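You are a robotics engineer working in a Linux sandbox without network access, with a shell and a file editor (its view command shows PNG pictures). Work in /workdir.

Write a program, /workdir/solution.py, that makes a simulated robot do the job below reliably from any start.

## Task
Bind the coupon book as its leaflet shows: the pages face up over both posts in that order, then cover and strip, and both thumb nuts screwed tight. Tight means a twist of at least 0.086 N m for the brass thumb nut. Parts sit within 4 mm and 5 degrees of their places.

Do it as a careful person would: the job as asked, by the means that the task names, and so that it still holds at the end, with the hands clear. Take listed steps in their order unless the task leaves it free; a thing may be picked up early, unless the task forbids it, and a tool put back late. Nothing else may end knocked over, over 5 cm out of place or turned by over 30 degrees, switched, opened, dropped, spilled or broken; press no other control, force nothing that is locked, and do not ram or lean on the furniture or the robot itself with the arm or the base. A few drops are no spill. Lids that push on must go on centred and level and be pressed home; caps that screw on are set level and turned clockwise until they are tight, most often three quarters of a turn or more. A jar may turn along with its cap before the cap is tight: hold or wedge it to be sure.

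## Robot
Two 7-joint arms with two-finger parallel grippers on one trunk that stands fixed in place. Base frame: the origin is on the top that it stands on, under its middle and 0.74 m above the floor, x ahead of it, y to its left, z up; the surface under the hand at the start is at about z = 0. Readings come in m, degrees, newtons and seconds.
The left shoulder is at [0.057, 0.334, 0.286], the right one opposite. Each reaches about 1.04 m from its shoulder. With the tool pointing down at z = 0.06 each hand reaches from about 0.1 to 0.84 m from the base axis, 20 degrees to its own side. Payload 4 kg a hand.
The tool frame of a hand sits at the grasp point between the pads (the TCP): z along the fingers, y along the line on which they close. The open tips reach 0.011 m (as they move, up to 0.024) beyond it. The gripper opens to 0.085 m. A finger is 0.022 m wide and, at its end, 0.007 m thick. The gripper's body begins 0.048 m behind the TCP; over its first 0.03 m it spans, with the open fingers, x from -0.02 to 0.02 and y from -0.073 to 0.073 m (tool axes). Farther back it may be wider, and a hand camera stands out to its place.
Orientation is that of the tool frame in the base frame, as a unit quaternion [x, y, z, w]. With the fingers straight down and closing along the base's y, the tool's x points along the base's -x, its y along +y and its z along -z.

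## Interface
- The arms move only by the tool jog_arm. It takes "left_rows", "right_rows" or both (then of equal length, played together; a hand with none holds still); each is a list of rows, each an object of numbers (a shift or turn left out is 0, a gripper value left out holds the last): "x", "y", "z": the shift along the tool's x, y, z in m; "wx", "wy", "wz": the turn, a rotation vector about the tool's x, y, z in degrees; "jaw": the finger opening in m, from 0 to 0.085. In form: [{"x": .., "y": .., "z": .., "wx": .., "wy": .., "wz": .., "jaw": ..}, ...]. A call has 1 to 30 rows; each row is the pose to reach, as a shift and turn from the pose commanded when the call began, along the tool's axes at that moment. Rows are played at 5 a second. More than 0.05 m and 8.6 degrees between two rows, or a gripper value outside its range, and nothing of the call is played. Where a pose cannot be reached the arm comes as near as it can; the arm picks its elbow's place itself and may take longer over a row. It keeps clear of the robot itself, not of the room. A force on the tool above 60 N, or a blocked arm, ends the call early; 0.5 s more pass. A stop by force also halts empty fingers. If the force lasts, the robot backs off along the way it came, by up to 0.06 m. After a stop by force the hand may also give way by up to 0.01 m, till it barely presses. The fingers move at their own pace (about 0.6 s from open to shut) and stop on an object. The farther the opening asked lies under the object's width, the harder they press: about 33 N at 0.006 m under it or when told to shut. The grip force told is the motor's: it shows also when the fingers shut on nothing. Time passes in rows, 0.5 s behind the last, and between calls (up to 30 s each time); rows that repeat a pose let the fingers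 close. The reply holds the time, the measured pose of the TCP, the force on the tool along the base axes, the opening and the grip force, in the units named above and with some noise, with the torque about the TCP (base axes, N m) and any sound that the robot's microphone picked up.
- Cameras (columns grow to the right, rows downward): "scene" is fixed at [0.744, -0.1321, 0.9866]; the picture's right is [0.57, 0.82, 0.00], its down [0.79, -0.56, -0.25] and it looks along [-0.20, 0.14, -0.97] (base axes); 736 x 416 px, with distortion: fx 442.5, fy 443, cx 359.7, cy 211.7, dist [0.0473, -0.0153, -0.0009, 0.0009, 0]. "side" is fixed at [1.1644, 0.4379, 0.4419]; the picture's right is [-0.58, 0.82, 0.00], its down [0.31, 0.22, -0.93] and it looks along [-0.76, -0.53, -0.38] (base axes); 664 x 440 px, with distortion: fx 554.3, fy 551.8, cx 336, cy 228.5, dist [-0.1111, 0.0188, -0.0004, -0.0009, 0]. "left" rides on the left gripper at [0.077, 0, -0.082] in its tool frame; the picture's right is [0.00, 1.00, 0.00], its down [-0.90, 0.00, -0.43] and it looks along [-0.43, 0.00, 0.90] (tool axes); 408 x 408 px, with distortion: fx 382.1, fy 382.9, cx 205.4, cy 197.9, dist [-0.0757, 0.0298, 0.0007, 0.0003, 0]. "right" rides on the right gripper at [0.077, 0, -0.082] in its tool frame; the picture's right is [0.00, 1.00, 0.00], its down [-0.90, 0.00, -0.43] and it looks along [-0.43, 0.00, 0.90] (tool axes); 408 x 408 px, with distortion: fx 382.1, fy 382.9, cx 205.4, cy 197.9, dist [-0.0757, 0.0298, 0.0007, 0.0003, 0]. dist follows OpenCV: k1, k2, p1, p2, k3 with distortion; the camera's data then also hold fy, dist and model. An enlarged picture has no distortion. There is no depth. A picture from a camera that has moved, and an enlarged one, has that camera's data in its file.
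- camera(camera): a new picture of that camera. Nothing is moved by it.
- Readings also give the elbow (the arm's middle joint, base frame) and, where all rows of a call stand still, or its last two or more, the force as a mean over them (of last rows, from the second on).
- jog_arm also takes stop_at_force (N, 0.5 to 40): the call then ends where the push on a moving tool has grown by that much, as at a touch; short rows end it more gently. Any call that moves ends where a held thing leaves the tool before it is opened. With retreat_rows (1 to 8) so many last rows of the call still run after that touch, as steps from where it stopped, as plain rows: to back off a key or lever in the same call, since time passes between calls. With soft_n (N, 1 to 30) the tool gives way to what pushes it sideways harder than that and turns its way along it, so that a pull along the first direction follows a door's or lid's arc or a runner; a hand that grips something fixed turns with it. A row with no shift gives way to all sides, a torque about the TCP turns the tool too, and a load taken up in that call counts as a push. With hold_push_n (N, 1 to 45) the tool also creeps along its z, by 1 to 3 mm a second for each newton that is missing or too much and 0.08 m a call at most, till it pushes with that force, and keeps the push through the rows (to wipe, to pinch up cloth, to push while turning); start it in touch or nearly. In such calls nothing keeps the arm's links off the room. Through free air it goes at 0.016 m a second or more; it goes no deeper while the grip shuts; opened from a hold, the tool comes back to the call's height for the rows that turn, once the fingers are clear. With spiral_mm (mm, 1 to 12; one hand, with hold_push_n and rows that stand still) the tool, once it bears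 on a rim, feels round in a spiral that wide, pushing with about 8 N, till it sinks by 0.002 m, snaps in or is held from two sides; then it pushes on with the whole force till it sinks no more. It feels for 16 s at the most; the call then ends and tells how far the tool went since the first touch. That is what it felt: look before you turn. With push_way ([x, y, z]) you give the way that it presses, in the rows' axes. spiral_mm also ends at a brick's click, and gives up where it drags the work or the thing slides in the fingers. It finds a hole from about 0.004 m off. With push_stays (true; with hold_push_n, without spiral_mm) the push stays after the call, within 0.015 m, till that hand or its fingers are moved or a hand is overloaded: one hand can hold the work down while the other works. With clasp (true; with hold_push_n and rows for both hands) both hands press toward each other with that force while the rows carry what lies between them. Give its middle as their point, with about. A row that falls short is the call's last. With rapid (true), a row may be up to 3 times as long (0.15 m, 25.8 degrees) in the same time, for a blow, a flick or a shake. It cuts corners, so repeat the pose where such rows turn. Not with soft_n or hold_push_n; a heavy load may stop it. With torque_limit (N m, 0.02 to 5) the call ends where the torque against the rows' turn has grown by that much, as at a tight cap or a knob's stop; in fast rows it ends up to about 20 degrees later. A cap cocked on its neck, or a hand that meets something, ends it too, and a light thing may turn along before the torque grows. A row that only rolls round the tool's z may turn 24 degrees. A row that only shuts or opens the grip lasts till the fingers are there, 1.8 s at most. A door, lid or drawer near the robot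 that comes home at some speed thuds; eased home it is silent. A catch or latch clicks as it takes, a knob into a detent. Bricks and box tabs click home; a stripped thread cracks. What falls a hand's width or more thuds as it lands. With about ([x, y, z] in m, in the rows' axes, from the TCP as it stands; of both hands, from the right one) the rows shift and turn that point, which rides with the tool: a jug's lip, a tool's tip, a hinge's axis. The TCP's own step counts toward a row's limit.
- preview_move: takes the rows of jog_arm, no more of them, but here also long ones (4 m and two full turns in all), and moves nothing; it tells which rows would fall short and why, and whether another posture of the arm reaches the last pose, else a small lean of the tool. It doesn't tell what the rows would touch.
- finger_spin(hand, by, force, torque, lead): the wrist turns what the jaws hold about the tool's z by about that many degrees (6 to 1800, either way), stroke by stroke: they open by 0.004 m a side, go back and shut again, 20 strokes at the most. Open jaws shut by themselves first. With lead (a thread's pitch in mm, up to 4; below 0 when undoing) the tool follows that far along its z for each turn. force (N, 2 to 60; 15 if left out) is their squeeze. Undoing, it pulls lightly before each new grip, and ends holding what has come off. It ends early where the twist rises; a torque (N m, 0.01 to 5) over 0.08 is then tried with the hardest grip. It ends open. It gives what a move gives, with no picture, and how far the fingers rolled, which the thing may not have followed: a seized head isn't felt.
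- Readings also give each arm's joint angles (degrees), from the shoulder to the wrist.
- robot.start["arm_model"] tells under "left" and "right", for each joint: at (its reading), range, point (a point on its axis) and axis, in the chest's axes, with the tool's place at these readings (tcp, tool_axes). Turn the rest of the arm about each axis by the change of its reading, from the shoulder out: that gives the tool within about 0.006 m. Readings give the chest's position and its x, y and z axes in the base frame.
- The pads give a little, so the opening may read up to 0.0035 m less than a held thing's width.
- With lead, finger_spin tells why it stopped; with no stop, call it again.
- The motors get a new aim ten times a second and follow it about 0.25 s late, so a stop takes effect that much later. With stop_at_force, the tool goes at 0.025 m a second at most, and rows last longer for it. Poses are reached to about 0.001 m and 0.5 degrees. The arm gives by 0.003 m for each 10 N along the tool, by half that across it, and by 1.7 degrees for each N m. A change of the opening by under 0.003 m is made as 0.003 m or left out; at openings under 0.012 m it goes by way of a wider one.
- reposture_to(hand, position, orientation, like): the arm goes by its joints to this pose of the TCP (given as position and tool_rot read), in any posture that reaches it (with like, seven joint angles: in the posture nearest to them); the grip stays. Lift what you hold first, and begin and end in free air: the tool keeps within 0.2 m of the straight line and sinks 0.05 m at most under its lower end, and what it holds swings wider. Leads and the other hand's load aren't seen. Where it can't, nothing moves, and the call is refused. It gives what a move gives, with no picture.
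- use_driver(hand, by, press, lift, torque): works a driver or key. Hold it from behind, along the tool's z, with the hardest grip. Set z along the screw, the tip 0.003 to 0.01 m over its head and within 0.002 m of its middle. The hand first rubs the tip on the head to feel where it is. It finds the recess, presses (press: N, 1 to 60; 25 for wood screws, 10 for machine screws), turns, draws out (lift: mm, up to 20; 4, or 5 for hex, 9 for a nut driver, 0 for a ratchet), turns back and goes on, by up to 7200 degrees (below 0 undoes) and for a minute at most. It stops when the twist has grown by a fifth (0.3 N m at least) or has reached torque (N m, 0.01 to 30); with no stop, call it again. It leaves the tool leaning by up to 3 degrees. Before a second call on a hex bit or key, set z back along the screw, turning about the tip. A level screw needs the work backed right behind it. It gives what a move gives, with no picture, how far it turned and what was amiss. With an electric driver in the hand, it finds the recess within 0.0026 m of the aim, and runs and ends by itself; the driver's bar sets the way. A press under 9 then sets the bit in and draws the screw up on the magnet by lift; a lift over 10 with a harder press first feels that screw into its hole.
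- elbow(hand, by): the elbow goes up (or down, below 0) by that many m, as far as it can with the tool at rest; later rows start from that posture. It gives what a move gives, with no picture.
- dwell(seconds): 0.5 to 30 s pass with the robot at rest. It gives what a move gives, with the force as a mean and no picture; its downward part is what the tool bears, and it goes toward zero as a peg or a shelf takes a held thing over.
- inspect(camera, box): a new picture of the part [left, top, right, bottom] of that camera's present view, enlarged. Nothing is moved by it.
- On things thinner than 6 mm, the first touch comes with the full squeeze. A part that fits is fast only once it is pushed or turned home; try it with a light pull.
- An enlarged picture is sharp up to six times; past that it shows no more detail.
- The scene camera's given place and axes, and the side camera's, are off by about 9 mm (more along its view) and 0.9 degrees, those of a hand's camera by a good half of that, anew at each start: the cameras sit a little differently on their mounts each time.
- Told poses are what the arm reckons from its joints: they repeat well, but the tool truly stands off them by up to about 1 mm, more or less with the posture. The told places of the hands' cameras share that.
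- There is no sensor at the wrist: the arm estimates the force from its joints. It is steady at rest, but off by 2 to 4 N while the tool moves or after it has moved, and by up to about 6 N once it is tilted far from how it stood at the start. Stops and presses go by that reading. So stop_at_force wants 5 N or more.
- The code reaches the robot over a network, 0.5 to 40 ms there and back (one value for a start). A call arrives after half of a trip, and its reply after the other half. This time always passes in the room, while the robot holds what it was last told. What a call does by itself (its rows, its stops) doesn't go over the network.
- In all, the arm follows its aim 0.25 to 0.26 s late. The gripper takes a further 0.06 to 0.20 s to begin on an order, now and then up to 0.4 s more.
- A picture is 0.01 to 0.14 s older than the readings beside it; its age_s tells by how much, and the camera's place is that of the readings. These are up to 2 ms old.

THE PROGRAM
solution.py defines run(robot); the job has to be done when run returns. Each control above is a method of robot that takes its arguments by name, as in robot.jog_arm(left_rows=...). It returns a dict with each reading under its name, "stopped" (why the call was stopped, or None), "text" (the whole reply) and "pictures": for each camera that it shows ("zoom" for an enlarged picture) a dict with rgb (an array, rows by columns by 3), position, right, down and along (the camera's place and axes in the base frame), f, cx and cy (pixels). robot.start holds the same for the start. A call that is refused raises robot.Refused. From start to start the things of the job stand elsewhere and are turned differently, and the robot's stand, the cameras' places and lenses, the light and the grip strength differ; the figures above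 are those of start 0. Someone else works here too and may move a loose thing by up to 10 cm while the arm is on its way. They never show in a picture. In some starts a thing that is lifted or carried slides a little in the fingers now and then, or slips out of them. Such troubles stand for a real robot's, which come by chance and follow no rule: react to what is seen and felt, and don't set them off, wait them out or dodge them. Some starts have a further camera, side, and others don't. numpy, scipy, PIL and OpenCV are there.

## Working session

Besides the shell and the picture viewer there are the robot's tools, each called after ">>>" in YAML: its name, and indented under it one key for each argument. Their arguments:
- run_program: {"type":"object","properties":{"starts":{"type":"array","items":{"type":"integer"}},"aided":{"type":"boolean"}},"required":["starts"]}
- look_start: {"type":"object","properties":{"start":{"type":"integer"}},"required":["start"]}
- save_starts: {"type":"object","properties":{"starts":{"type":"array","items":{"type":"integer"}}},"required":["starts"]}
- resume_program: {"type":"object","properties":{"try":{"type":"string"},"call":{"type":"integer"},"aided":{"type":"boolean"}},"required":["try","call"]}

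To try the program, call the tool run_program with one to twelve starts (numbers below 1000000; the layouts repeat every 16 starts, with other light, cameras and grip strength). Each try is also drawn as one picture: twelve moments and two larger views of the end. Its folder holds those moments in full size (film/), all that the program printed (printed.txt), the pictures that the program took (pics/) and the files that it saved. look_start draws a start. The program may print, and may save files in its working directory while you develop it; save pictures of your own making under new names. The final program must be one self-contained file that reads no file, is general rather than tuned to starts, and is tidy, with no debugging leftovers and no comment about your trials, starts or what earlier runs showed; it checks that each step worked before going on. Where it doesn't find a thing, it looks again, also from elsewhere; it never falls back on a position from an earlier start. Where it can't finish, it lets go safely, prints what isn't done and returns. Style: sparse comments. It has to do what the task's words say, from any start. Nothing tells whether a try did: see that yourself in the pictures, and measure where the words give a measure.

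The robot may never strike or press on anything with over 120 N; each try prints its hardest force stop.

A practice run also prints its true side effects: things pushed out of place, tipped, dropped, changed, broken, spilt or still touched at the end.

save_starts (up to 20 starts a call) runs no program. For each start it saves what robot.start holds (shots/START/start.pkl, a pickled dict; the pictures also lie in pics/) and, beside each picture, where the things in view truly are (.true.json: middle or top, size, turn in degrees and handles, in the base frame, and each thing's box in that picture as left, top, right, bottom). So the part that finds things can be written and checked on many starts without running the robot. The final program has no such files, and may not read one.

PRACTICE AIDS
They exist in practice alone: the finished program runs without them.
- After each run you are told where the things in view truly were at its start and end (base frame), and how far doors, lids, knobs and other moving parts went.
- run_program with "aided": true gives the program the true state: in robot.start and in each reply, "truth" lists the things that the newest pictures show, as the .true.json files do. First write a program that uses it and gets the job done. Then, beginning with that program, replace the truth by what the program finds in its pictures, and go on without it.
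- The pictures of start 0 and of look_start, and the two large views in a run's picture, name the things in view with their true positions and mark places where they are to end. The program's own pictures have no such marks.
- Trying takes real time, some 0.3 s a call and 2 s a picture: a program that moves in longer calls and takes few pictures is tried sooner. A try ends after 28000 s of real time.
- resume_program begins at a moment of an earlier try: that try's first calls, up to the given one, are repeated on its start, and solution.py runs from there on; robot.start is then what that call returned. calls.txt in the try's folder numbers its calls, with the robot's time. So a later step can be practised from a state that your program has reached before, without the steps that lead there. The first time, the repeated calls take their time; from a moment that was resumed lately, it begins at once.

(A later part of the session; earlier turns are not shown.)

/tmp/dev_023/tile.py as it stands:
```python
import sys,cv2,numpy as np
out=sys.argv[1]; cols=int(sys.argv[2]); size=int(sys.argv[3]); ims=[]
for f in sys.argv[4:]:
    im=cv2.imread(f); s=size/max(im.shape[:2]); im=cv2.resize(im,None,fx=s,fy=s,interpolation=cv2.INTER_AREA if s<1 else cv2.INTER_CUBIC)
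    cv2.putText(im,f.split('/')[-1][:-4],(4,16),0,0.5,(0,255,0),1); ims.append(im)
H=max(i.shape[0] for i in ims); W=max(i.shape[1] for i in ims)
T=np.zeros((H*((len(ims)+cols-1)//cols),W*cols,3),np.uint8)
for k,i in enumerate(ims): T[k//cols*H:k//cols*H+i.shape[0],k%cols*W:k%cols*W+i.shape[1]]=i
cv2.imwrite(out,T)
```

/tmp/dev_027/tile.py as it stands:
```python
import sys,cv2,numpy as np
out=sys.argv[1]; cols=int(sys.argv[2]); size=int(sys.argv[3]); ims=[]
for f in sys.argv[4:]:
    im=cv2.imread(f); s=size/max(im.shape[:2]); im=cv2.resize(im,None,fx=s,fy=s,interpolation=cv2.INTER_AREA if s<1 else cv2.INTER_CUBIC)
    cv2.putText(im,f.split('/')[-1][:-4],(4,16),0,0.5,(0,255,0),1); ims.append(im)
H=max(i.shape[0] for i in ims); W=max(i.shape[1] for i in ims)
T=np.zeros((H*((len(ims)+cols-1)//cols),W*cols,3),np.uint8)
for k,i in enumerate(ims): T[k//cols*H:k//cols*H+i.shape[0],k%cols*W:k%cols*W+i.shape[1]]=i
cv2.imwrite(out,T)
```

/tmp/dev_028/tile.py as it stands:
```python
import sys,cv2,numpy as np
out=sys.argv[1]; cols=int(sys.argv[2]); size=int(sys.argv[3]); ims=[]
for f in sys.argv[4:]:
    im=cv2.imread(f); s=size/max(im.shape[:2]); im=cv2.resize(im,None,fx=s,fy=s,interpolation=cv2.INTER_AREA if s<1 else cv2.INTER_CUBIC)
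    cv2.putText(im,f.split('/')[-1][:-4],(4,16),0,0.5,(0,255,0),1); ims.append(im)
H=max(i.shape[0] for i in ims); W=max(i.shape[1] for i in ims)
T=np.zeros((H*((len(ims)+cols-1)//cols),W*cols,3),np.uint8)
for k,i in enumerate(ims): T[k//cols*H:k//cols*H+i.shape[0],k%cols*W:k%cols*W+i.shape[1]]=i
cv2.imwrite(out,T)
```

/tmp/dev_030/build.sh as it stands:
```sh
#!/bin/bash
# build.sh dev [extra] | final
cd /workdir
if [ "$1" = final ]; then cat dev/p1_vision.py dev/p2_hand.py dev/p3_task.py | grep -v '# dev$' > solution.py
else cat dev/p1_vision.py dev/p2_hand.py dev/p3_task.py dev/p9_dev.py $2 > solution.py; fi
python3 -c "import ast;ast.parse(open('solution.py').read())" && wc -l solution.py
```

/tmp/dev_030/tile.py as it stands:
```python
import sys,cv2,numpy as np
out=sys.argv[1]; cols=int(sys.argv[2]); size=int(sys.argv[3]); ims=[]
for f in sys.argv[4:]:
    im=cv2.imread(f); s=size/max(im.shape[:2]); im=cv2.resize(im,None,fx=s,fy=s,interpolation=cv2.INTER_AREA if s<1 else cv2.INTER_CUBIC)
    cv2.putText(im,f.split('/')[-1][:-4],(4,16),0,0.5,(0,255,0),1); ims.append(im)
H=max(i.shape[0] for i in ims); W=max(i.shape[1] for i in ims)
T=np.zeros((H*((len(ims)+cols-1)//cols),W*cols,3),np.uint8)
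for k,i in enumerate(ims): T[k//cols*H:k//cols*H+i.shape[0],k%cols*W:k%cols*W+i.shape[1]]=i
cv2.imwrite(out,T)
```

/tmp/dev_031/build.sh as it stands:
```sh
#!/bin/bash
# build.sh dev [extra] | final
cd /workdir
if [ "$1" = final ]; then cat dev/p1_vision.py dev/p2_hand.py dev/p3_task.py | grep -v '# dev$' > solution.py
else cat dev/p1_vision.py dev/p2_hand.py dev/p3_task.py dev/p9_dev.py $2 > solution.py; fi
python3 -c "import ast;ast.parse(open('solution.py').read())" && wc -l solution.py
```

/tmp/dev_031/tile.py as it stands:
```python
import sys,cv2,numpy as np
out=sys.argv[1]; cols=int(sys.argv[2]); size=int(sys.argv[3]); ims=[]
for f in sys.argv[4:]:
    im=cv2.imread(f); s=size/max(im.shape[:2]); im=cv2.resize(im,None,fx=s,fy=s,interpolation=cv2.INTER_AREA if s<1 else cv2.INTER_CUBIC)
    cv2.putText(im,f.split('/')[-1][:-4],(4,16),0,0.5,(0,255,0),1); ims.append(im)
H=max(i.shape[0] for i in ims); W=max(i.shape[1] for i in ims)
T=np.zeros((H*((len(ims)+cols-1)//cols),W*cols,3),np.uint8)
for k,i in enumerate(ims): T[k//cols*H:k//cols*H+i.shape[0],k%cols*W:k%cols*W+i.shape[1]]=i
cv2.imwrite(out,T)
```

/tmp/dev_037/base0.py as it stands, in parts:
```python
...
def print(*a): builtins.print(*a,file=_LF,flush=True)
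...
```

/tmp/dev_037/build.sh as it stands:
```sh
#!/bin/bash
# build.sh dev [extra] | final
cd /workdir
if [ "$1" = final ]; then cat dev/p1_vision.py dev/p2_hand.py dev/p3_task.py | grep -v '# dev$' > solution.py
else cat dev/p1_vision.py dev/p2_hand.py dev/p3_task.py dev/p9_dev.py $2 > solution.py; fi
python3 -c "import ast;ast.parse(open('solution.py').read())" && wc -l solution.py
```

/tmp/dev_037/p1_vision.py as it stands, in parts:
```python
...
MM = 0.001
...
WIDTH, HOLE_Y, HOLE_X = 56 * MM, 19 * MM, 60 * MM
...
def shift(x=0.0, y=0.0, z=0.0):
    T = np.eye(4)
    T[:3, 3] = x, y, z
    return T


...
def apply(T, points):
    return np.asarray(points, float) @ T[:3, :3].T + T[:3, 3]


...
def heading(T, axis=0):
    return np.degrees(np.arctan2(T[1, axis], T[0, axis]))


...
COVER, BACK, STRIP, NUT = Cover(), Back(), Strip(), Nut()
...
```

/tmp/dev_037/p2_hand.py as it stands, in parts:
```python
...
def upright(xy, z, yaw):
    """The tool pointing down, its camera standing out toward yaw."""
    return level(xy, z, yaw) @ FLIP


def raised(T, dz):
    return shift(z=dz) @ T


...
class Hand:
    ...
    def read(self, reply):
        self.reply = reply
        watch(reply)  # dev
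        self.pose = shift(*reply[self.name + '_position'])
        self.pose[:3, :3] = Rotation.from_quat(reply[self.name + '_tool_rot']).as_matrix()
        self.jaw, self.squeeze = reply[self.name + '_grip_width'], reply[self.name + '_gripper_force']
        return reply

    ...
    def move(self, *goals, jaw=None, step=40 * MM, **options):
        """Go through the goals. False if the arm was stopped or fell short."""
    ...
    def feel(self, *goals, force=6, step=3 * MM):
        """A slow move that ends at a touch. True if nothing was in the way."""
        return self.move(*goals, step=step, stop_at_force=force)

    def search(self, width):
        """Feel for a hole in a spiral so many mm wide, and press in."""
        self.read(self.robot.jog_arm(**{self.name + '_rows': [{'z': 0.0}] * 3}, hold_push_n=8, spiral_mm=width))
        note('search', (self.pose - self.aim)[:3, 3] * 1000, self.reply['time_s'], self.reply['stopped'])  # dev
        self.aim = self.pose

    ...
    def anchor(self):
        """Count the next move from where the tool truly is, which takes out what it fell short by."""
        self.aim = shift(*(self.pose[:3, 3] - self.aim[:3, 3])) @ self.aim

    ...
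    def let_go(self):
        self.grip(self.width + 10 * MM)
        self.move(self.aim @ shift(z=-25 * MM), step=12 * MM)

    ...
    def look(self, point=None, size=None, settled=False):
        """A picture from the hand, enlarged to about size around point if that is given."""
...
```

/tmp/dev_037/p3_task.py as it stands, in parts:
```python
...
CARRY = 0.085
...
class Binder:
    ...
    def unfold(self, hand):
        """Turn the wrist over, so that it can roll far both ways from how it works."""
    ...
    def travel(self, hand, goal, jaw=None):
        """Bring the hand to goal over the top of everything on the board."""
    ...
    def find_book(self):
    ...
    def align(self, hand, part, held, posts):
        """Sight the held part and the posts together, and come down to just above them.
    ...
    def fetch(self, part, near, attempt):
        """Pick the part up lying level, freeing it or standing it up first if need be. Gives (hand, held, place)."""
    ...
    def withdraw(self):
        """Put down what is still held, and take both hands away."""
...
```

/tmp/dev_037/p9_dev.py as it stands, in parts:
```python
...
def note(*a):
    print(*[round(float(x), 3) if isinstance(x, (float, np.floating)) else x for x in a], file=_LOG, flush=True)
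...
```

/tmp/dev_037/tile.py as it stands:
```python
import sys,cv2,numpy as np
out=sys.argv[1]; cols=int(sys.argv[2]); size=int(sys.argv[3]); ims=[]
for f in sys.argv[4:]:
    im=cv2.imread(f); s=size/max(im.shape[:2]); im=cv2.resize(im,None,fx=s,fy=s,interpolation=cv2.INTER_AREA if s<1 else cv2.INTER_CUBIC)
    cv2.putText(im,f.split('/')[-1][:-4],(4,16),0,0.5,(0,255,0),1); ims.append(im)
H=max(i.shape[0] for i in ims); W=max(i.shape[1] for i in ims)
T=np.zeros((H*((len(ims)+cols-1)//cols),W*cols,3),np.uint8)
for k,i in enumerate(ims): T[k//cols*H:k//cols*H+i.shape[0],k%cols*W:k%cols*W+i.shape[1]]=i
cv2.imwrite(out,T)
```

View /workdir/runs/039_start930015/film.png

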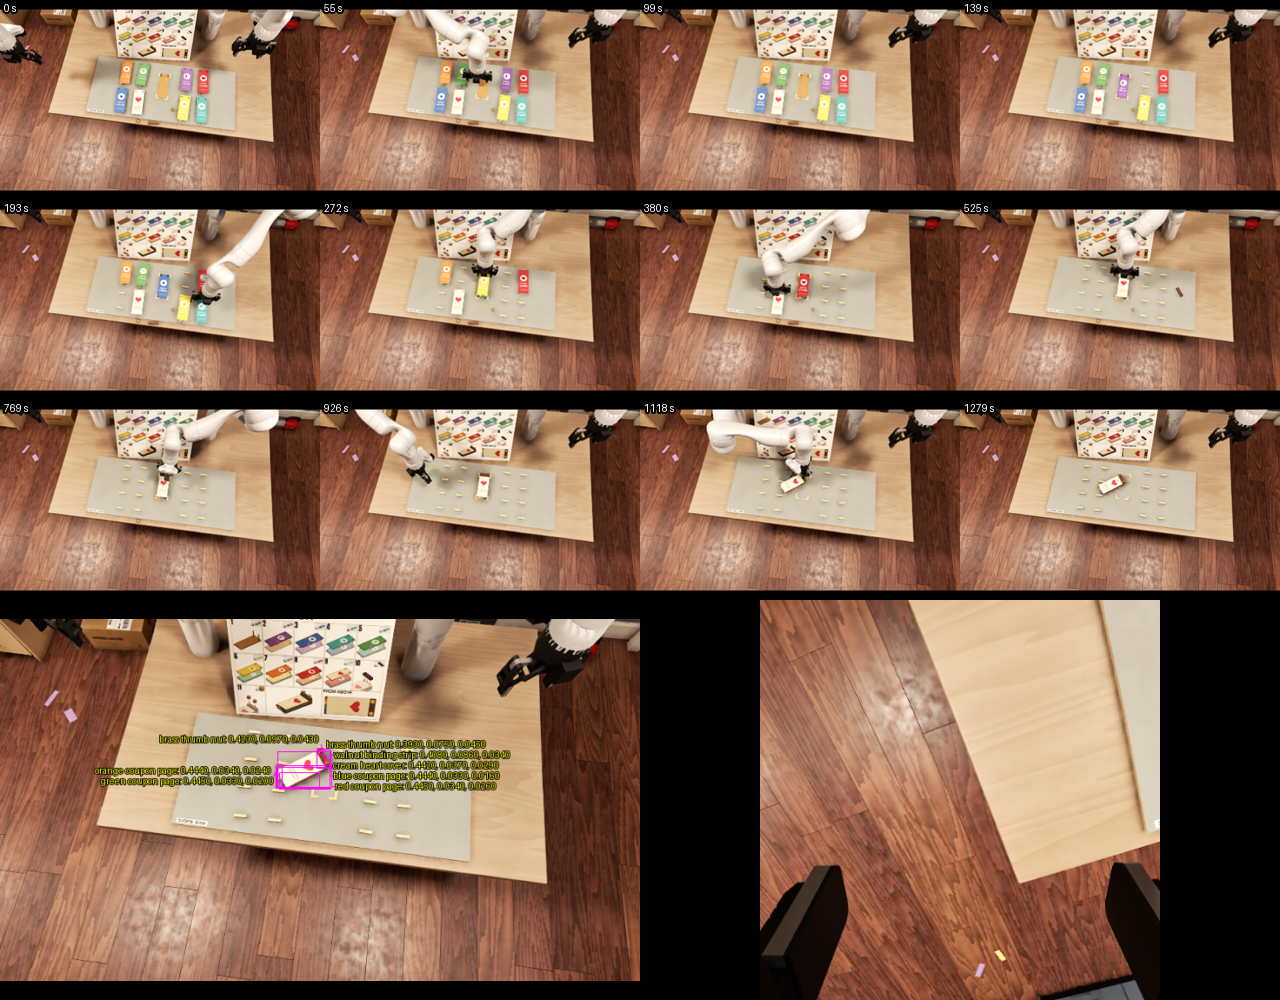

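```bash
cd /workdir; ls runs | grep 039; for d in runs/039_*; do echo "$d printed: $(head -c 300 $d/printed.txt) pics $(ls $d/pics/*.png | wc -l) spins $(grep -c finger_spin $d/calls.txt)"; done; tail -n 150 runs/039_start930015/calls.txt | tr '\n' ';'; python3 dev/tile.py /tmp/seq.png 8 220 $(ls runs/039_start930015/pics/*.png | tail -n 32)
```

```text
039_start412333
039_start634575
039_start840005
039_start850007
039_start870012
039_start880005
039_start890007
039_start910012
039_start920013
039_start930015
runs/039_start412333 printed:  pics 94 spins 9
runs/039_start634575 printed:  pics 174 spins 11
runs/039_start840005 printed:  pics 100 spins 11
runs/039_start850007 printed:  pics 102 spins 9
runs/039_start870012 printed:  pics 94 spins 10
runs/039_start880005 printed:  pics 99 spins 10
runs/039_start890007 printed:  pics 100 spins 10
runs/039_start910012 printed:  pics 112 spins 11
runs/039_start920013 printed:  pics 100 spins 10
runs/039_start930015 printed:  pics 126 spins 10
402 661.4 s jog_arm;403 662.5 s dwell;404 662.5 s inspect;405 663.9 s jog_arm;406 667.2 s jog_arm;407 668.0 s jog_arm;408 716.3 s finger_spin;409 718.9 s jog_arm;410 720.0 s jog_arm;411 720.7 s jog_arm;412 721.5 s jog_arm;413 769.5 s finger_spin;414 772.0 s jog_arm;415 773.0 s jog_arm;416 773.8 s jog_arm;417 774.5 s jog_arm;418 831.9 s finger_spin;419 834.3 s jog_arm;420 835.0 s jog_arm;421 835.8 s jog_arm;422 848.0 s finger_spin;423 849.8 s jog_arm;424 850.8 s dwell;425 850.8 s inspect;426 856.6 s jog_arm;427 856.7 s inspect;428 856.8 s inspect;429 857.0 s inspect;430 863.1 s jog_arm;431 865.6 s jog_arm;432 866.6 s dwell;433 866.7 s inspect;434 869.0 s jog_arm;435 870.1 s dwell;436 870.1 s inspect;437 873.5 s jog_arm;438 874.5 s dwell;439 874.6 s inspect;440 877.9 s jog_arm;441 879.0 s dwell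;442 879.0 s inspect;443 884.8 s jog_arm;444 886.5 s jog_arm;445 887.5 s dwell;446 887.5 s inspect;447 891.1 s jog_arm;448 891.9 s jog_arm;449 893.0 s jog_arm;450 894.5 s jog_arm;451 902.9 s jog_arm;452 905.7 s jog_arm;453 905.7 s preview_move;454 908.5 s jog_arm;455 910.4 s jog_arm;456 911.4 s dwell;457 914.1 s jog_arm;458 914.8 s jog_arm;459 915.7 s jog_arm;460 920.1 s jog_arm;461 922.8 s jog_arm;462 923.9 s dwell;463 923.9 s inspect;464 926.3 s jog_arm;465 927.3 s dwell;466 927.4 s inspect;467 930.8 s jog_arm;468 931.8 s dwell;469 931.9 s inspect;470 937.0 s jog_arm;471 938.1 s dwell;472 938.1 s inspect;473 941.7 s jog_arm;474 942.4 s jog_arm;475 944.2 s jog_arm;476 945.7 s jog_arm;477 950.6 s jog_arm;478 951.6 s dwell;479 951.6 s inspect;480 953.5 s jog_arm;481 954.2 s jog_arm;482 955.0 s jog_arm;483 956.5 s jog_arm;484 958.4 s jog_arm;485 960.1 s jog_arm;486 977.2 s jog_arm;487 979.0 s jog_arm;488 980.7 s jog_arm;489 982.2 s jog_arm;490 983.2 s dwell;491 983.2 s inspect;492 986.0 s jog_arm;493 987.0 s dwell;494 987.0 s inspect;495 990.2 s jog_arm;496 991.2 s dwell;497 991.3 s inspect;498 995.1 s jog_arm;499 996.1 s dwell;500 996.1 s inspect;501 999.0 s jog_arm;502 1000.1 s dwell;503 1000.1 s inspect;504 1006.2 s jog_arm;505 1008.5 s jog_arm;506 1012.1 s jog_arm;507 1012.8 s jog_arm;508 1061.3 s finger_spin;509 1064.2 s jog_arm;510 1065.5 s jog_arm;511 1066.2 s jog_arm;512 1067.0 s jog_arm;513 1114.9 s finger_spin;514 1117.8 s jog_arm;515 1119.0 s jog_arm;516 1119.8 s jog_arm;517 1120.5 s jog_arm;518 1168.2 s finger_spin;519 1171.0 s jog_arm;520 1172.3 s jog_arm;521 1173.0 s jog_arm;522 1173.8 s jog_arm;523 1195.3 s finger_spin;524 1198.2 s jog_arm;525 1199.3 s jog_arm;526 1200.0 s jog_arm;527 1200.8 s jog_arm;528 1215.7 s finger_spin;529 1221.3 s jog_arm;530 1222.3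 s dwell;531 1222.3 s inspect;532 1225.3 s jog_arm;533 1226.3 s dwell;534 1226.4 s inspect;535 1228.7 s jog_arm;536 1229.7 s dwell;537 1229.8 s inspect;538 1232.6 s jog_arm;539 1233.7 s dwell;540 1233.7 s inspect;541 1238.0 s jog_arm;542 1239.0 s dwell;543 1239.1 s inspect;544 1245.4 s jog_arm;545 1249.1 s jog_arm;546 1252.5 s jog_arm;547 1253.2 s jog_arm;548 1266.4 s finger_spin;549 1267.1 s jog_arm;550 1274.4 s jog_arm;551 1278.6 s jog_arm;
```

View /tmp/seq.png

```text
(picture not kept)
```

```bash
cd /workdir; cat dev/p2_hand.py
```

```text
# ---------------------------------------------------------------- moving

FLIP = turn('x', 180)
HIGH, EASY_REACH = 0.36, 0.64
SHOULDER_HEIGHT, UPPER_ARM, FOREARM, WRIST = 0.286, 0.421, 0.314, 0.31


def upright(xy, z, yaw):
    """The tool pointing down, its camera standing out toward yaw."""
    return level(xy, z, yaw) @ FLIP


def raised(T, dz):
    return shift(z=dz) @ T


def swing(T):
    """The tool's lean, as a level rotation vector in the base frame, and its yaw without that lean."""
    vector = np.cross(T[:3, 2], [0, 0, 1]) / np.sinc(lean(T @ FLIP) / 180)
    return vector, heading(twist(np.r_[0, 0, 0, -vector]) @ T)


def fingertips(T, jaw):
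    """The corners of both fingertips."""
    return apply(T, [[x, side * (jaw / 2 + y), tip_reach(jaw)] for x in (-11 * MM, 0, 11 * MM)
                     for y in (0, 7 * MM) for side in (-1, 1)])


class Hand:
    def __init__(self, robot, name):
        self.robot, self.name, self.side = robot, name, 1 if name == 'left' else -1
        self.shoulder = np.array([0.057, 0.334 * self.side])
        self.rest = upright((0.36, 0.47 * self.side), HIGH + 0.02, 180 + 20 * self.side)
        self.lens = robot.start['pictures'][name]
        self.mount, self.book, self.parked, self.misses, self.width = np.zeros(6), None, False, 0, WIDTH
        self.read(robot.start)
        self.aim = self.pose

    def read(self, reply):
        self.reply = reply
        watch(reply)  # dev
        self.pose = shift(*reply[self.name + '_position'])
        self.pose[:3, :3] = Rotation.from_quat(reply[self.name + '_tool_rot']).as_matrix()
        self.jaw, self.squeeze = reply[self.name + '_grip_width'], reply[self.name + '_gripper_force']
        return reply

    def call(self, control, **arguments):
        """A control that leaves the tool where it pleases."""
        reply = self.read(getattr(self.robot, control)(hand=self.name, **arguments))
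        self.aim = self.pose
        return reply

    def bearing(self, T):
        return np.degrees(np.arctan2(*(T[:2, 3] - self.shoulder)[::-1]))

    def roll(self, T):
        """The wrist's roll at this pose, counted so that it never passes the joint's end."""
        return (self.side * (self.bearing(T) + 90 - heading(T, 1)) + 150) % 360 - 150

    def strain(self, T):
        """How awkward the pose is: below 1 is easy. A stretched arm would come down on the leaflet."""
        stretch = apart(apply(T, [0, 0, -WRIST]), self.shoulder) - EASY_REACH
        return abs(self.roll(T) - 15) / 170 + 3 * ramp(abs(self.roll(T) - 30), 150, 180) + max(0, 150 * (stretch - 0.015))

    def links(self, T, elbow=None):
        """Points along the arm with the tool at T. If the elbow is not given, it is taken to stand high."""
        root, wrist = np.r_[self.shoulder, SHOULDER_HEIGHT], apply(T, [0, 0, -WRIST])
        if elbow is None:
            out, length = wrist - root, np.linalg.norm(wrist - root)
            bend = np.arccos(np.clip((UPPER_ARM ** 2 + length ** 2 - FOREARM ** 2) / (2 * UPPER_ARM * length), -1, 1))
            axis = np.cross(out, [0, 0, 1]) / np.linalg.norm(out[:2])
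            elbow = root + apply(twist(np.r_[0, 0, 0, 0.85 * bend * axis]), out * UPPER_ARM / length)
        return np.vstack([np.linspace(root, elbow, 11)[4:], np.linspace(elbow, wrist, 10)])

    def hover(self, xy, z, yaw):
        """A pose that looks down on xy. Far out it leans, so that the elbow stays bent."""
        out = np.r_[xy[:2] - self.shoulder, 0]
        reach = np.linalg.norm(out)
        tilt = np.arcsin(np.clip((reach - EASY_REACH) / (z + WRIST), 0, 0.4))
        ground = shift(*self.shoulder) @ shift(*out * min(1, (EASY_REACH + 0.16) / reach))
        return ground @ twist(np.r_[0, 0, 0, np.cross(out, [0, 0, 1]) * tilt / reach]) @ upright((0, 0), z, yaw)

    def way(self, start, goal, step):
        """Poses from start to goal, easing in and out."""
        (tilt, yaw), (last_tilt, last_yaw) = swing(start), swing(goal)
        spin = self.bearing(goal) - self.bearing(start) - self.side * (self.roll(goal) - self.roll(start))
        spin += wrap(last_yaw - yaw - spin)
        if abs(wrap(spin)) < 3:
            spin = wrap(spin)
        first = np.r_[start[:3, 3], tilt]
        change = np.r_[goal[:3, 3], last_tilt] - first
        rows = max(np.linalg.norm(change[:3]) / step, (abs(spin) + np.degrees(np.linalg.norm(change[3:]))) / 8)
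        sizes = np.r_[0.3, 0.7, np.ones(int(np.ceil(rows)) - 1), 0.6, 0.25] if rows > 1 else np.ones(1)
        return [twist(first + share * change) @ upright((0, 0), 0, yaw + share * spin)
                for share in np.cumsum(sizes) / sizes.sum()]

    def path(self, goals, step):
        poses = [self.aim]
        for goal in goals:
            poses += self.way(poses[-1], goal, step)
        return poses[1:]

    def rows(self, poses, jaw=None):
        rows = []
        for T in poses:
            v = untwist(inverse(self.aim) @ T)
            rows.append(dict(zip(('x', 'y', 'z', 'wx', 'wy', 'wz'), map(float, np.r_[v[:3], np.degrees(v[3:])]))))
            if jaw is not None:
                rows[-1]['jaw'] = float(jaw)
        return rows

    def move(self, *goals, jaw=None, step=40 * MM, **options):
        """Go through the goals. False if the arm was stopped or fell short."""
        poses = self.path(goals, step)
        while poses:
            count = 1
            while count < min(30, len(poses)) and np.linalg.norm(untwist(inverse(self.aim) @ poses[count])[3:]) < 2.9:
                count += 1
            batch, poses = poses[:count], poses[count:]
            reply = self.read(self.robot.jog_arm(**{self.name + '_rows': self.rows(batch, jaw)}, **options))
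            miss = untwist(inverse(self.pose) @ batch[-1])
            note('  move', self.name, batch[-1][:3, 3] * 1000, 'miss', miss[:3] * 1000, np.degrees(miss[3:]), 'F', reply[self.name + '_force'], 'jaw', self.jaw, self.squeeze, 'q', np.round(reply[self.name + '_joint angles']), reply['time_s'], reply['stopped'] or '')  # dev
            if reply['stopped'] or np.linalg.norm(miss[:3]) > 8 * MM or np.linalg.norm(miss[3:]) > 0.05:
                self.aim = self.pose
                return False
            self.aim = batch[-1]
        return True

    def folded(self):
        """Whether the wrist is bent the way that leaves it little roll."""
        return self.reply[self.name + '_joint angles'][5] > 0

    def wound(self):
        """The wrist's roll now, with the full turns that the last joint tells of."""
        roll = self.roll(self.pose)
        return roll + 360 * round((self.reply[self.name + '_joint angles'][6] + 58 - roll) / 360)

    def unwind(self, roll):
        left = self.side * (roll - self.wound())
        while abs(left) > 5:
            part = float(np.clip(left, -140, 140))
            rows = [{'wz': float(angle)} for angle in np.linspace(0, part, int(abs(part) / 20) + 2)[1:]]
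            self.read(self.robot.jog_arm(**{self.name + '_rows': rows}))
            self.aim, left = self.aim @ turn('z', part), left - part

    def reaches(self, *goals):
        poses = self.path(goals, 80 * MM)
        reply = self.robot.preview_move(**{self.name + '_rows': self.rows(poses[::-int(np.ceil(len(poses) / 30))][::-1])})
        note('  preview', reply['text'])  # dev
        return 'fall short' not in reply['text']

    def feel(self, *goals, force=6, step=3 * MM):
        """A slow move that ends at a touch. True if nothing was in the way."""
        return self.move(*goals, step=step, stop_at_force=force)

    def search(self, width):
        """Feel for a hole in a spiral so many mm wide, and press in."""
        self.read(self.robot.jog_arm(**{self.name + '_rows': [{'z': 0.0}] * 3}, hold_push_n=8, spiral_mm=width))
        note('search', (self.pose - self.aim)[:3, 3] * 1000, self.reply['time_s'], self.reply['stopped'])  # dev
        self.aim = self.pose

    def wait(self, seconds=0.5):
        self.read(self.robot.dwell(seconds=seconds))

    def anchor(self):
        """Count the next move from where the tool truly is, which takes out what it fell short by."""
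        self.aim = shift(*(self.pose[:3, 3] - self.aim[:3, 3])) @ self.aim

    def grip(self, jaw):
        self.read(self.robot.jog_arm(**{self.name + '_rows': [{'jaw': float(jaw)}]}))
        note('  grip', jaw, '->', self.jaw, self.squeeze, self.reply[self.name + '_force'], self.reply['stopped'] or '')  # dev

    def clasp(self, width):
        self.width = width
        self.grip(width - 6 * MM)
        return self.holds()

    def holds(self):
        return self.squeeze > 3 and -3.5 * MM < self.jaw - self.width < 3 * MM

    def let_go(self):
        self.grip(self.width + 10 * MM)
        self.move(self.aim @ shift(z=-25 * MM), step=12 * MM)

    def lift(self, z):
        if self.aim[2, 3] < z:
            self.move(raised(self.aim, z - self.aim[2, 3]), step=25 * MM)

    def look(self, point=None, size=None, settled=False):
        """A picture from the hand, enlarged to about size around point if that is given."""
        if not settled:
            self.wait()
        height, width = self.lens['rgb'].shape[:2]
        box = [0, 0, width, height]
        if point is not None:
            camera = self.pose @ shift(0.077, 0, -0.082) @ turn('y', -25.5) @ turn('z', 90) @ twist(self.mount)
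            box = zoom_box(self.lens, apply(inverse(camera), point), size)
        picture = self.robot.inspect(camera=self.name, box=box)['pictures']['zoom']
        keep_picture(self, picture)  # dev
        return View(picture, self.mount, self.pose, self.jaw)

    def look_at(self, part, T, size=None):
        return self.look(T[:3, 3], size or part.width + 0.035) if part in SMALL else self.look()


def zoom_box(lens, point, size):
    """The picture's part that shows size around a point, which is given in the camera's frame."""
    height, width = lens['rgb'].shape[:2]
    half = min(max(lens['f'] * size / 2 / point[2], 36), height / 2)
    u = np.clip(lens['cx'] + lens['f'] * point[0] / point[2], half, width - half)
    v = np.clip(lens['cy'] + lens['f'] * point[1] / point[2], half, height - half)
    return [int(u - half), int(v - half), int(u + half), int(v + half)]
```

```bash
cd /workdir; grep -l "^search" runs/*/log.txt | wc -l; grep -B4 -A5 "^search" runs/*/log.txt | grep -v "^--" | grep -E "search|sunk|around brass|around walnut" | cut -c1-260 | tail -70; echo; grep -h -B1 "^sunk [-0-9.]*$" runs/0[2-3]*/log.txt | grep "^sunk" | awk '{print $2}' | sort -n | tr '\n' ' '
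```

```text
5
runs/022_start1/log.txt-sunk 3.673
runs/022_start1/log.txt:search [ 1.6  1.6 -4.7] time_s: 206.9
runs/022_start1/log.txt-sunk 1.603
runs/022_start1/log.txt:search [-0.5 -0.4 -9.2] time_s: 314.9
runs/022_start12/log.txt-sunk 0.926
runs/022_start12/log.txt:search [ 0.  -1.4 -6.1] time_s: 171.6
runs/022_start12/log.txt-sunk 4.081
runs/022_start12/log.txt:search [-2.3 -0.5 -2.5] time_s: 244.6
runs/022_start13/log.txt-sunk 3.213
runs/022_start13/log.txt:search [ 3.8 -4.1 -8.2] time_s: 158.1
runs/022_start13/log.txt-sunk 1.661
runs/022_start13/log.txt:search [-2.5 -1.3 -7.4] time_s: 231.4
runs/022_start7/log.txt-sunk 5.038
runs/022_start7/log.txt:search [-1.65  2.91 -2.24] time_s: 211.4
runs/022_start7/log.txt-sunk -1.873
runs/022_start7/log.txt:search [-1.4  0.  -3.6] time_s: 286.5
runs/029_start42402/log.txt-sunk 1.577
runs/029_start42402/log.txt-sunk 1.777
runs/029_start42402/log.txt:search [-0.4 -0.1 -2.8] 764.3 None

-1.873 0.911 0.926 1.07 1.171 1.428 1.514 1.577 1.603 1.661 1.777 2.027 2.236 2.274 2.47 2.571 2.595 2.663 2.672 2.692 2.718 2.737 2.74 2.749 2.808 2.876 2.877 2.884 2.916 2.955 3.012 3.041 3.065 3.066 3.072 3.076 3.082 3.086 3.098 3.101 3.105 3.108 3.108 3.123 3.13 3.136 3.166 3.171 3.185 3.187 3.2 3.213 3.243 3.259 3.291 3.293 3.314 3.319 3.325 3.341 3.345 3.352 3.366 3.367 3.371 3.379 3.38 3.393 3.412 3.412 3.424 3.446 3.458 3.473 3.484 3.486 3.496 3.497 3.504 3.509 3.525 3.556 3.558 3.568 3.575 3.579 3.599 3.62 3.623 3.653 3.673 3.694 3.701 3.722 3.762 3.769 3.773 3.789 3.795 3.807 3.818 3.881 3.885 3.886 3.893 3.955 3.957 4.003 4.058 4.065 4.074 4.08 4.081 4.098 4.301 4.322 4.374 4.389 4.411 4.428 4.504 4.533 5.038 
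```

```bash
cd /workdir; P=runs/039_start930015/pics; python3 dev/tile.py /tmp/seq.png 3 560 $P/523_zoom.png $P/530_zoom.png $P/543_zoom.png $P/440_zoom.png $P/549_zoom.png $P/555_zoom.png; python3 - <<'E'
import re,glob
for f in sorted(glob.glob('/workdir/runs/03[0189]_*/calls.txt')):
    L=[l.split() for l in open(f)]
    t=[float(l[1]) for l in L]
    out=[]
    for i in range(1,len(L)):
        if L[i][3]=='jog_arm' and t[i]-t[i-1]>10: out.append((L[i][0],round(t[i]-t[i-1],1)))
    print(f.split('/')[-2],len(L),out)
E
```

```text
030_start1612 572 [('347', 10.5)]
030_start1629 480 []
030_start1646 638 []
030_start1663 595 []
030_start1671 633 []
030_start1690 521 []
030_start1700 650 []
030_start1720 563 []
030_start1739 574 []
030_start1745 664 [('343', 10.6)]
030_start1763 562 []
030_start1785 698 []
031_start178024 407 []
031_start289136 419 []
031_start301212 411 []
031_start390242 404 []
031_start412333 306 []
031_start501350 428 []
031_start523454 447 []
031_start612469 487 []
031_start634575 8 []
031_start745687 469 []
031_start856794 439 []
031_start967908 433 []
038_start710001 441 []
038_start720003 416 []
038_start730009 426 []
038_start740011 418 []
038_start750013 413 [('260', 10.2)]
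038_start760015 468 []
038_start770000 443 []
038_start780002 446 []
038_start790004 563 [('469', 17.2)]
038_start810006 439 []
038_start820008 437 [('295', 10.8)]
038_start830014 429 [('281', 11.7)]
039_start412333 413 []
039_start634575 650 [('272', 10.7), ('278', 13.6), ('298', 10.4), ('308', 10.1), ('314', 12.8), ('335', 13.7)]
039_start840005 451 [('274', 12.5)]
039_start850007 471 []
039_start870012 414 []
039_start880005 449 [('276', 12.7)]
039_start890007 486 []
039_start910012 466 []
039_start920013 435 []
039_start930015 551 [('329', 11.6), ('486', 17.1)]
```

View /tmp/seq.png

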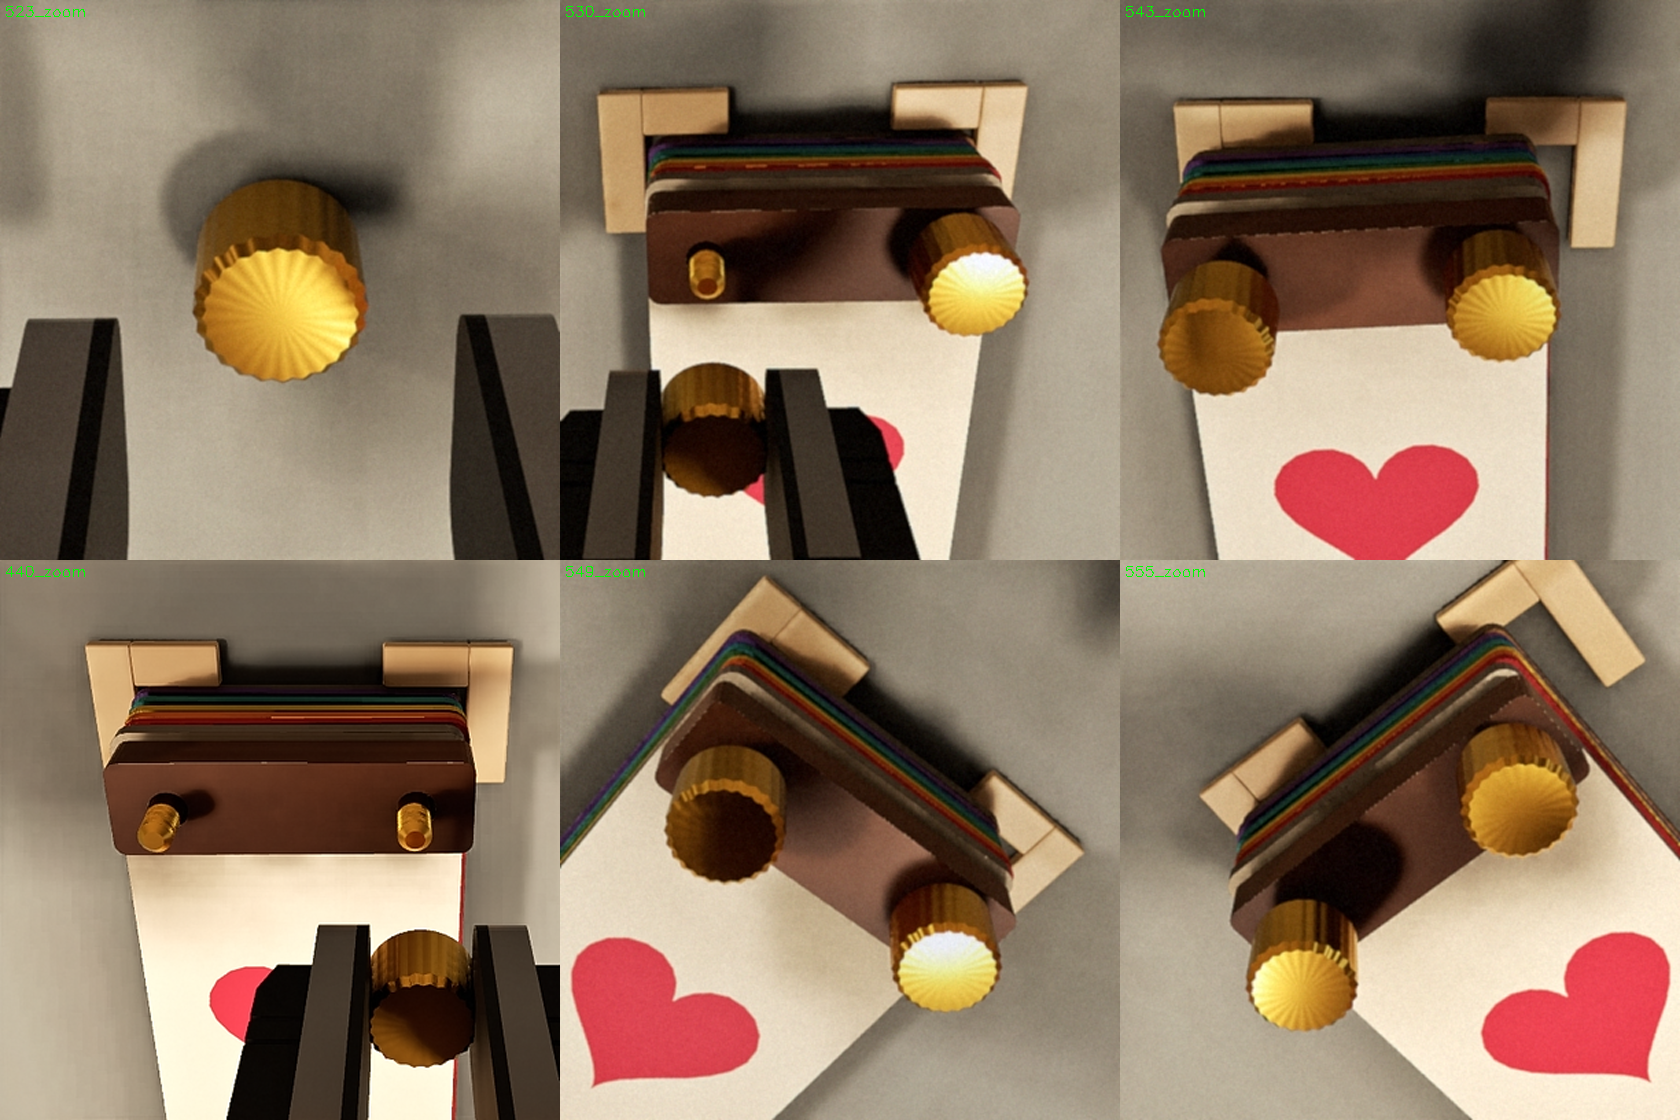

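```bash
cd /workdir; cat dev/p9_dev.py; cat > dev/x8.py <<'E'


def run(robot):
    b = Binder(robot)
    for hand in b.hands:
        b.unfold(hand)
    b.find_book()

    def depth(hand, touch, what):
        d = (hand.pose - touch)[:3, 3] * 1000
        note('TEST', what, d, hand.reply[hand.name + '_force'], hand.reply['time_s'], hand.reply['stopped'])

    def straight(hand):
        hand.read(robot.jog_arm(**{hand.name + '_rows': [{'z': 0.0}] * 8}, hold_push_n=8))
        hand.aim = hand.pose

    for post in (0, 1):
        b.book_checked = True
        hand, held, near = b.fetch(NUT, None, 0)
        if held is None:
            continue
        aligned = b.align(hand, NUT, held, [post])
        if aligned is None:
            continue
        held, tips, touch = aligned
        if post == 0:
            off = shift(*(2.2 * MM * hand.book[:3, 0])) @ touch
            hand.move(raised(off, 2.5 * MM)); hand.anchor(); hand.move(raised(off, 2.5 * MM))
            hand.feel(raised(off, 0.7 * MM), step=1.5 * MM)
            for _ in range(2):
                hand.feel(raised(off, -7 * MM), force=7, step=1.5 * MM)
                depth(hand, touch, 'tip feel')
            straight(hand)
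            depth(hand, touch, 'tip press')
            hand.search(2)
            depth(hand, touch, 'tip search2')
        else:
            hand.feel(raised(touch, 0.7 * MM), step=1.5 * MM)
            hand.feel(raised(touch, -1.4 * MM), force=7, step=1.5 * MM)
            depth(hand, touch, 'post short')
            straight(hand)
            depth(hand, touch, 'post press')
            straight(hand)
            depth(hand, touch, 'post press again')
            hand.search(3)
            depth(hand, touch, 'post search3')
        hand.let_go()
        b.travel(hand, upright(apply(hand.book, [HOLE_X, 0, 0]), CARRY + 10 * MM, heading(hand.book)), jaw=0.085)
        hand.look(apply(hand.book, [HOLE_X, 0, 0.02]), 0.1)
    b.withdraw()
E
dev/build.sh dev dev/x8.py
```

```text
import pickle as _pk
np.set_printoptions(precision=2, suppress=True, linewidth=250)
_LOG = open('log.txt', 'w'); _N = [0]
def note(*a):
    print(*[round(float(x), 3) if isinstance(x, (float, np.floating)) else x for x in a], file=_LOG, flush=True)
def keep_picture(hand, picture):
    _N[0] += 1
    note('  picture', _N[0])
    _pk.dump(dict({k: v for k, v in picture.items() if k != 'rgb'}, hand=hand and (hand.name, hand.mount.copy(), hand.pose, hand.jaw)), open(f'v{_N[0]:03d}.pkl', 'wb'))
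    cv2.imwrite(f'v{_N[0]:03d}.png', picture['rgb'][:, :, ::-1])
_seen = set()
def watch(reply):
    for line in reply['text'].split('\n'):
        if ('hardest' in line or 'sound' in line or 'heard' in line) and line not in _seen:
            note('WATCH', reply['time_s'], line)
            if 'hardest' in line: _seen.add(line)
1680 solution.py
```

>>> run_program:
  starts: [2001,2003,2009,2011]

```text
start 2001: the program ran to its end; ended at 646 s after 345 calls; force stops 0; side effects: none; picture: runs/040_start2001/film.png
truly, at the start (base frame, m): purple coupon page middle [0.504, 0.167, 0.019], turned 43.0 degrees; blue coupon page middle [0.379, -0.195, 0.019], turned 48.0 degrees; teal coupon page middle [0.69, 0.116, 0.019], turned 47.0 degrees; green coupon page middle [0.328, -0.01, 0.019], turned 42.0 degrees; yellow coupon page middle [0.622, 0.049, 0.019], turned 42.0 degrees; orange coupon page middle [0.261, -0.077, 0.019], turned 47.0 degrees; red coupon page middle [0.572, 0.235, 0.019], turned 48.0 degrees; cream heart cover middle [0.443, -0.125, 0.02], turned 47.0 degrees; walnut binding strip middle [0.512, -0.059, 0.013], turned -113.0 degrees; brass thumb nut middle [0.583, -0.002, 0.015], turned 11.0 degrees; brass thumb nut middle [0.576, -0.088, 0.015], turned 144.0 degrees; coupon book leaflet middle [0.233, 0.245, 0.133], turned 45.0 degrees; coupon book back middle [0.453, 0.042, 0.027], turned 45.0 degrees; coupon book board middle [0.474, 0.021, 0.009], turned 45.0 degrees
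truly, at the end (base frame, m): purple coupon page middle [0.504, 0.167, 0.019], turned 43.0 degrees; blue coupon page middle [0.379, -0.195, 0.019], turned 48.0 degrees; teal coupon page middle [0.69, 0.116, 0.019], turned 47.0 degrees; green coupon page middle [0.328, -0.01, 0.019], turned 42.0 degrees; yellow coupon page middle [0.622, 0.049, 0.019], turned 42.0 degrees; orange coupon page middle [0.261, -0.077, 0.019], turned 47.0 degrees; red coupon page middle [0.572, 0.235, 0.019], turned 48.0 degrees; cream heart cover middle [0.443, -0.125, 0.02], turned 47.0 degrees; walnut binding strip middle [0.512, -0.059, 0.013], turned -113.0 degrees; brass thumb nut middle [0.423, 0.099, 0.048], turned 18.0 degrees; brass thumb nut middle [0.576, -0.088, 0.015], turned 144.0 degrees; coupon book leaflet middle [0.233, 0.245, 0.133], turned 45.0 degrees; old order card middle [-0.025, 0.548, 0.161], turned 48.0 degrees

start 2003: the program ran to its end; ended at 305 s after 154 calls; force stops 0; side effects: none; picture: runs/040_start2003/film.png
truly, at the start (base frame, m): purple coupon page middle [0.389, 0.225, 0.019], turned 88.0 degrees; blue coupon page middle [0.555, -0.12, 0.019], turned 93.0 degrees; teal coupon page middle [0.556, 0.32, 0.019], turned 92.0 degrees; green coupon page middle [0.388, -0.025, 0.019], turned 87.0 degrees; yellow coupon page middle [0.556, 0.225, 0.019], turned 87.0 degrees; orange coupon page middle [0.388, -0.12, 0.019], turned 92.0 degrees; red coupon page middle [0.389, 0.32, 0.019], turned 93.0 degrees; cream heart cover middle [0.552, -0.025, 0.02], turned 92.0 degrees; walnut binding strip middle [0.583, 0.083, 0.013], turned 164.0 degrees; brass thumb nut middle [0.623, 0.035, 0.015], turned 10.0 degrees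; brass thumb nut middle [0.557, 0.165, 0.015], turned 35.0 degrees; coupon book leaflet middle [0.174, 0.023, 0.133], turned 96.0 degrees; coupon book back middle [0.44, 0.1, 0.027], turned 90.0 degrees; coupon book board middle [0.47, 0.1, 0.009], turned 90.0 degrees
truly, at the end (base frame, m): purple coupon page middle [0.389, 0.225, 0.019], turned 88.0 degrees; blue coupon page middle [0.557, -0.12, 0.019], turned 93.0 degrees; teal coupon page middle [0.556, 0.32, 0.019], turned 92.0 degrees; green coupon page middle [0.39, -0.025, 0.019], turned 87.0 degrees; yellow coupon page middle [0.556, 0.225, 0.019], turned 87.0 degrees; orange coupon page middle [0.39, -0.12, 0.019], turned 92.0 degrees; red coupon page middle [0.389, 0.32, 0.019], turned 93.0 degrees; cream heart cover middle [0.553, -0.025, 0.02], turned 92.0 degrees; walnut binding strip middle [0.584, 0.083, 0.013], turned 165.0 degrees; brass thumb nut middle [0.381, 0.081, 0.048], turned 58.0 degrees; brass thumb nut middle [0.381, 0.119, 0.048], turned 68.0 degrees

start 2009: the program ran to its end; ended at 244 s after 119 calls; force stops 0; side effects: none; picture: runs/040_start2009/film.png
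truly, at the start (base frame, m): purple coupon page middle [0.388, 0.225, 0.019], turned 88.0 degrees; blue coupon page middle [0.555, -0.12, 0.019], turned 93.0 degrees; teal coupon page middle [0.555, 0.32, 0.019], turned 92.0 degrees; green coupon page middle [0.388, -0.025, 0.019], turned 87.0 degrees; yellow coupon page middle [0.555, 0.225, 0.019], turned 87.0 degrees; orange coupon page middle [0.388, -0.12, 0.019], turned 92.0 degrees; red coupon page middle [0.388, 0.32, 0.019], turned 93.0 degrees; cream heart cover middle [0.552, -0.025, 0.02], turned 92.0 degrees; walnut binding strip middle [0.56, 0.159, 0.013], turned -25.0 degrees; brass thumb nut middle [0.573, 0.108, 0.015], turned 1.0 degrees; brass thumb nut middle [0.532, 0.054, 0.015], turned -99.0 degrees; coupon book leaflet middle [0.156, 0.03, 0.133], turned 90.0 degrees; coupon book back middle [0.44, 0.1, 0.027], turned 90.0 degrees; coupon book board middle [0.47, 0.1, 0.009], turned 90.0 degrees
truly, at the end (base frame, m): purple coupon page middle [0.389, 0.225, 0.019], turned 88.0 degrees; blue coupon page middle [0.555, -0.12, 0.019], turned 93.0 degrees; teal coupon page middle [0.556, 0.32, 0.019], turned 92.0 degrees; green coupon page middle [0.389, -0.025, 0.019], turned 87.0 degrees; yellow coupon page middle [0.555, 0.225, 0.019], turned 87.0 degrees; orange coupon page middle [0.389, -0.12, 0.019], turned 92.0 degrees; red coupon page middle [0.389, 0.32, 0.019], turned 93.0 degrees; cream heart cover middle [0.552, -0.025, 0.02], turned 92.0 degrees; walnut binding strip middle [0.56, 0.159, 0.013], turned -25.0 degrees; brass thumb nut middle [0.384, 0.089, 0.048], turned 48.0 degrees; brass thumb nut middle [0.379, 0.126, 0.05], turned -67.0 degrees

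start 2011: the program ran to its end; ended at 257 s after 127 calls; force stops 0; side effects: none; picture: runs/040_start2011/film.png
truly, at the start (base frame, m): purple coupon page middle [0.292, 0.045, 0.019], turned 133.0 degrees; blue coupon page middle [0.654, -0.081, 0.019], turned 138.0 degrees; teal coupon page middle [0.343, 0.23, 0.019], turned 137.0 degrees; green coupon page middle [0.469, -0.132, 0.019], turned 132.0 degrees; yellow coupon page middle [0.411, 0.163, 0.019], turned 132.0 degrees; orange coupon page middle [0.536, -0.199, 0.019], turned 137.0 degrees; red coupon page middle [0.225, 0.112, 0.019], turned 138.0 degrees; cream heart cover middle [0.585, -0.016, 0.02], turned 137.0 degrees; walnut binding strip middle [0.549, 0.117, 0.013], turned -10.0 degrees; brass thumb nut middle [0.526, 0.037, 0.015], turned -109.0 degrees; brass thumb nut middle [0.495, 0.052, 0.015], turned -96.0 degrees; coupon book leaflet middle [0.23, -0.192, 0.133], turned 139.0 degrees; coupon book back middle [0.417, -0.007, 0.027], turned 135.0 degrees; coupon book board middle [0.438, 0.014, 0.009], turned 135.0 degrees
truly, at the end (base frame, m): purple coupon page middle [0.292, 0.045, 0.019], turned 133.0 degrees; blue coupon page middle [0.654, -0.081, 0.019], turned 138.0 degrees; teal coupon page middle [0.343, 0.23, 0.019], turned 137.0 degrees; green coupon page middle [0.469, -0.132, 0.019], turned 132.0 degrees; yellow coupon page middle [0.411, 0.163, 0.019], turned 132.0 degrees; orange coupon page middle [0.536, -0.199, 0.019], turned 137.0 degrees; red coupon page middle [0.225, 0.112, 0.019], turned 138.0 degrees; cream heart cover middle [0.585, -0.016, 0.02], turned 137.0 degrees; walnut binding strip middle [0.549, 0.117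, 0.013], turned -10.0 degrees; brass thumb nut middle [0.362, -0.036, 0.048], turned -24.0 degrees; brass thumb nut middle [0.389, -0.063, 0.048], turned 71.0 degrees; sleeved sticker pack middle [0.159, -0.732, 0.162], turned 135.0 degrees; coupon book leaflet middle [0.23, -0.192, 0.133], turned 139.0 degrees
```

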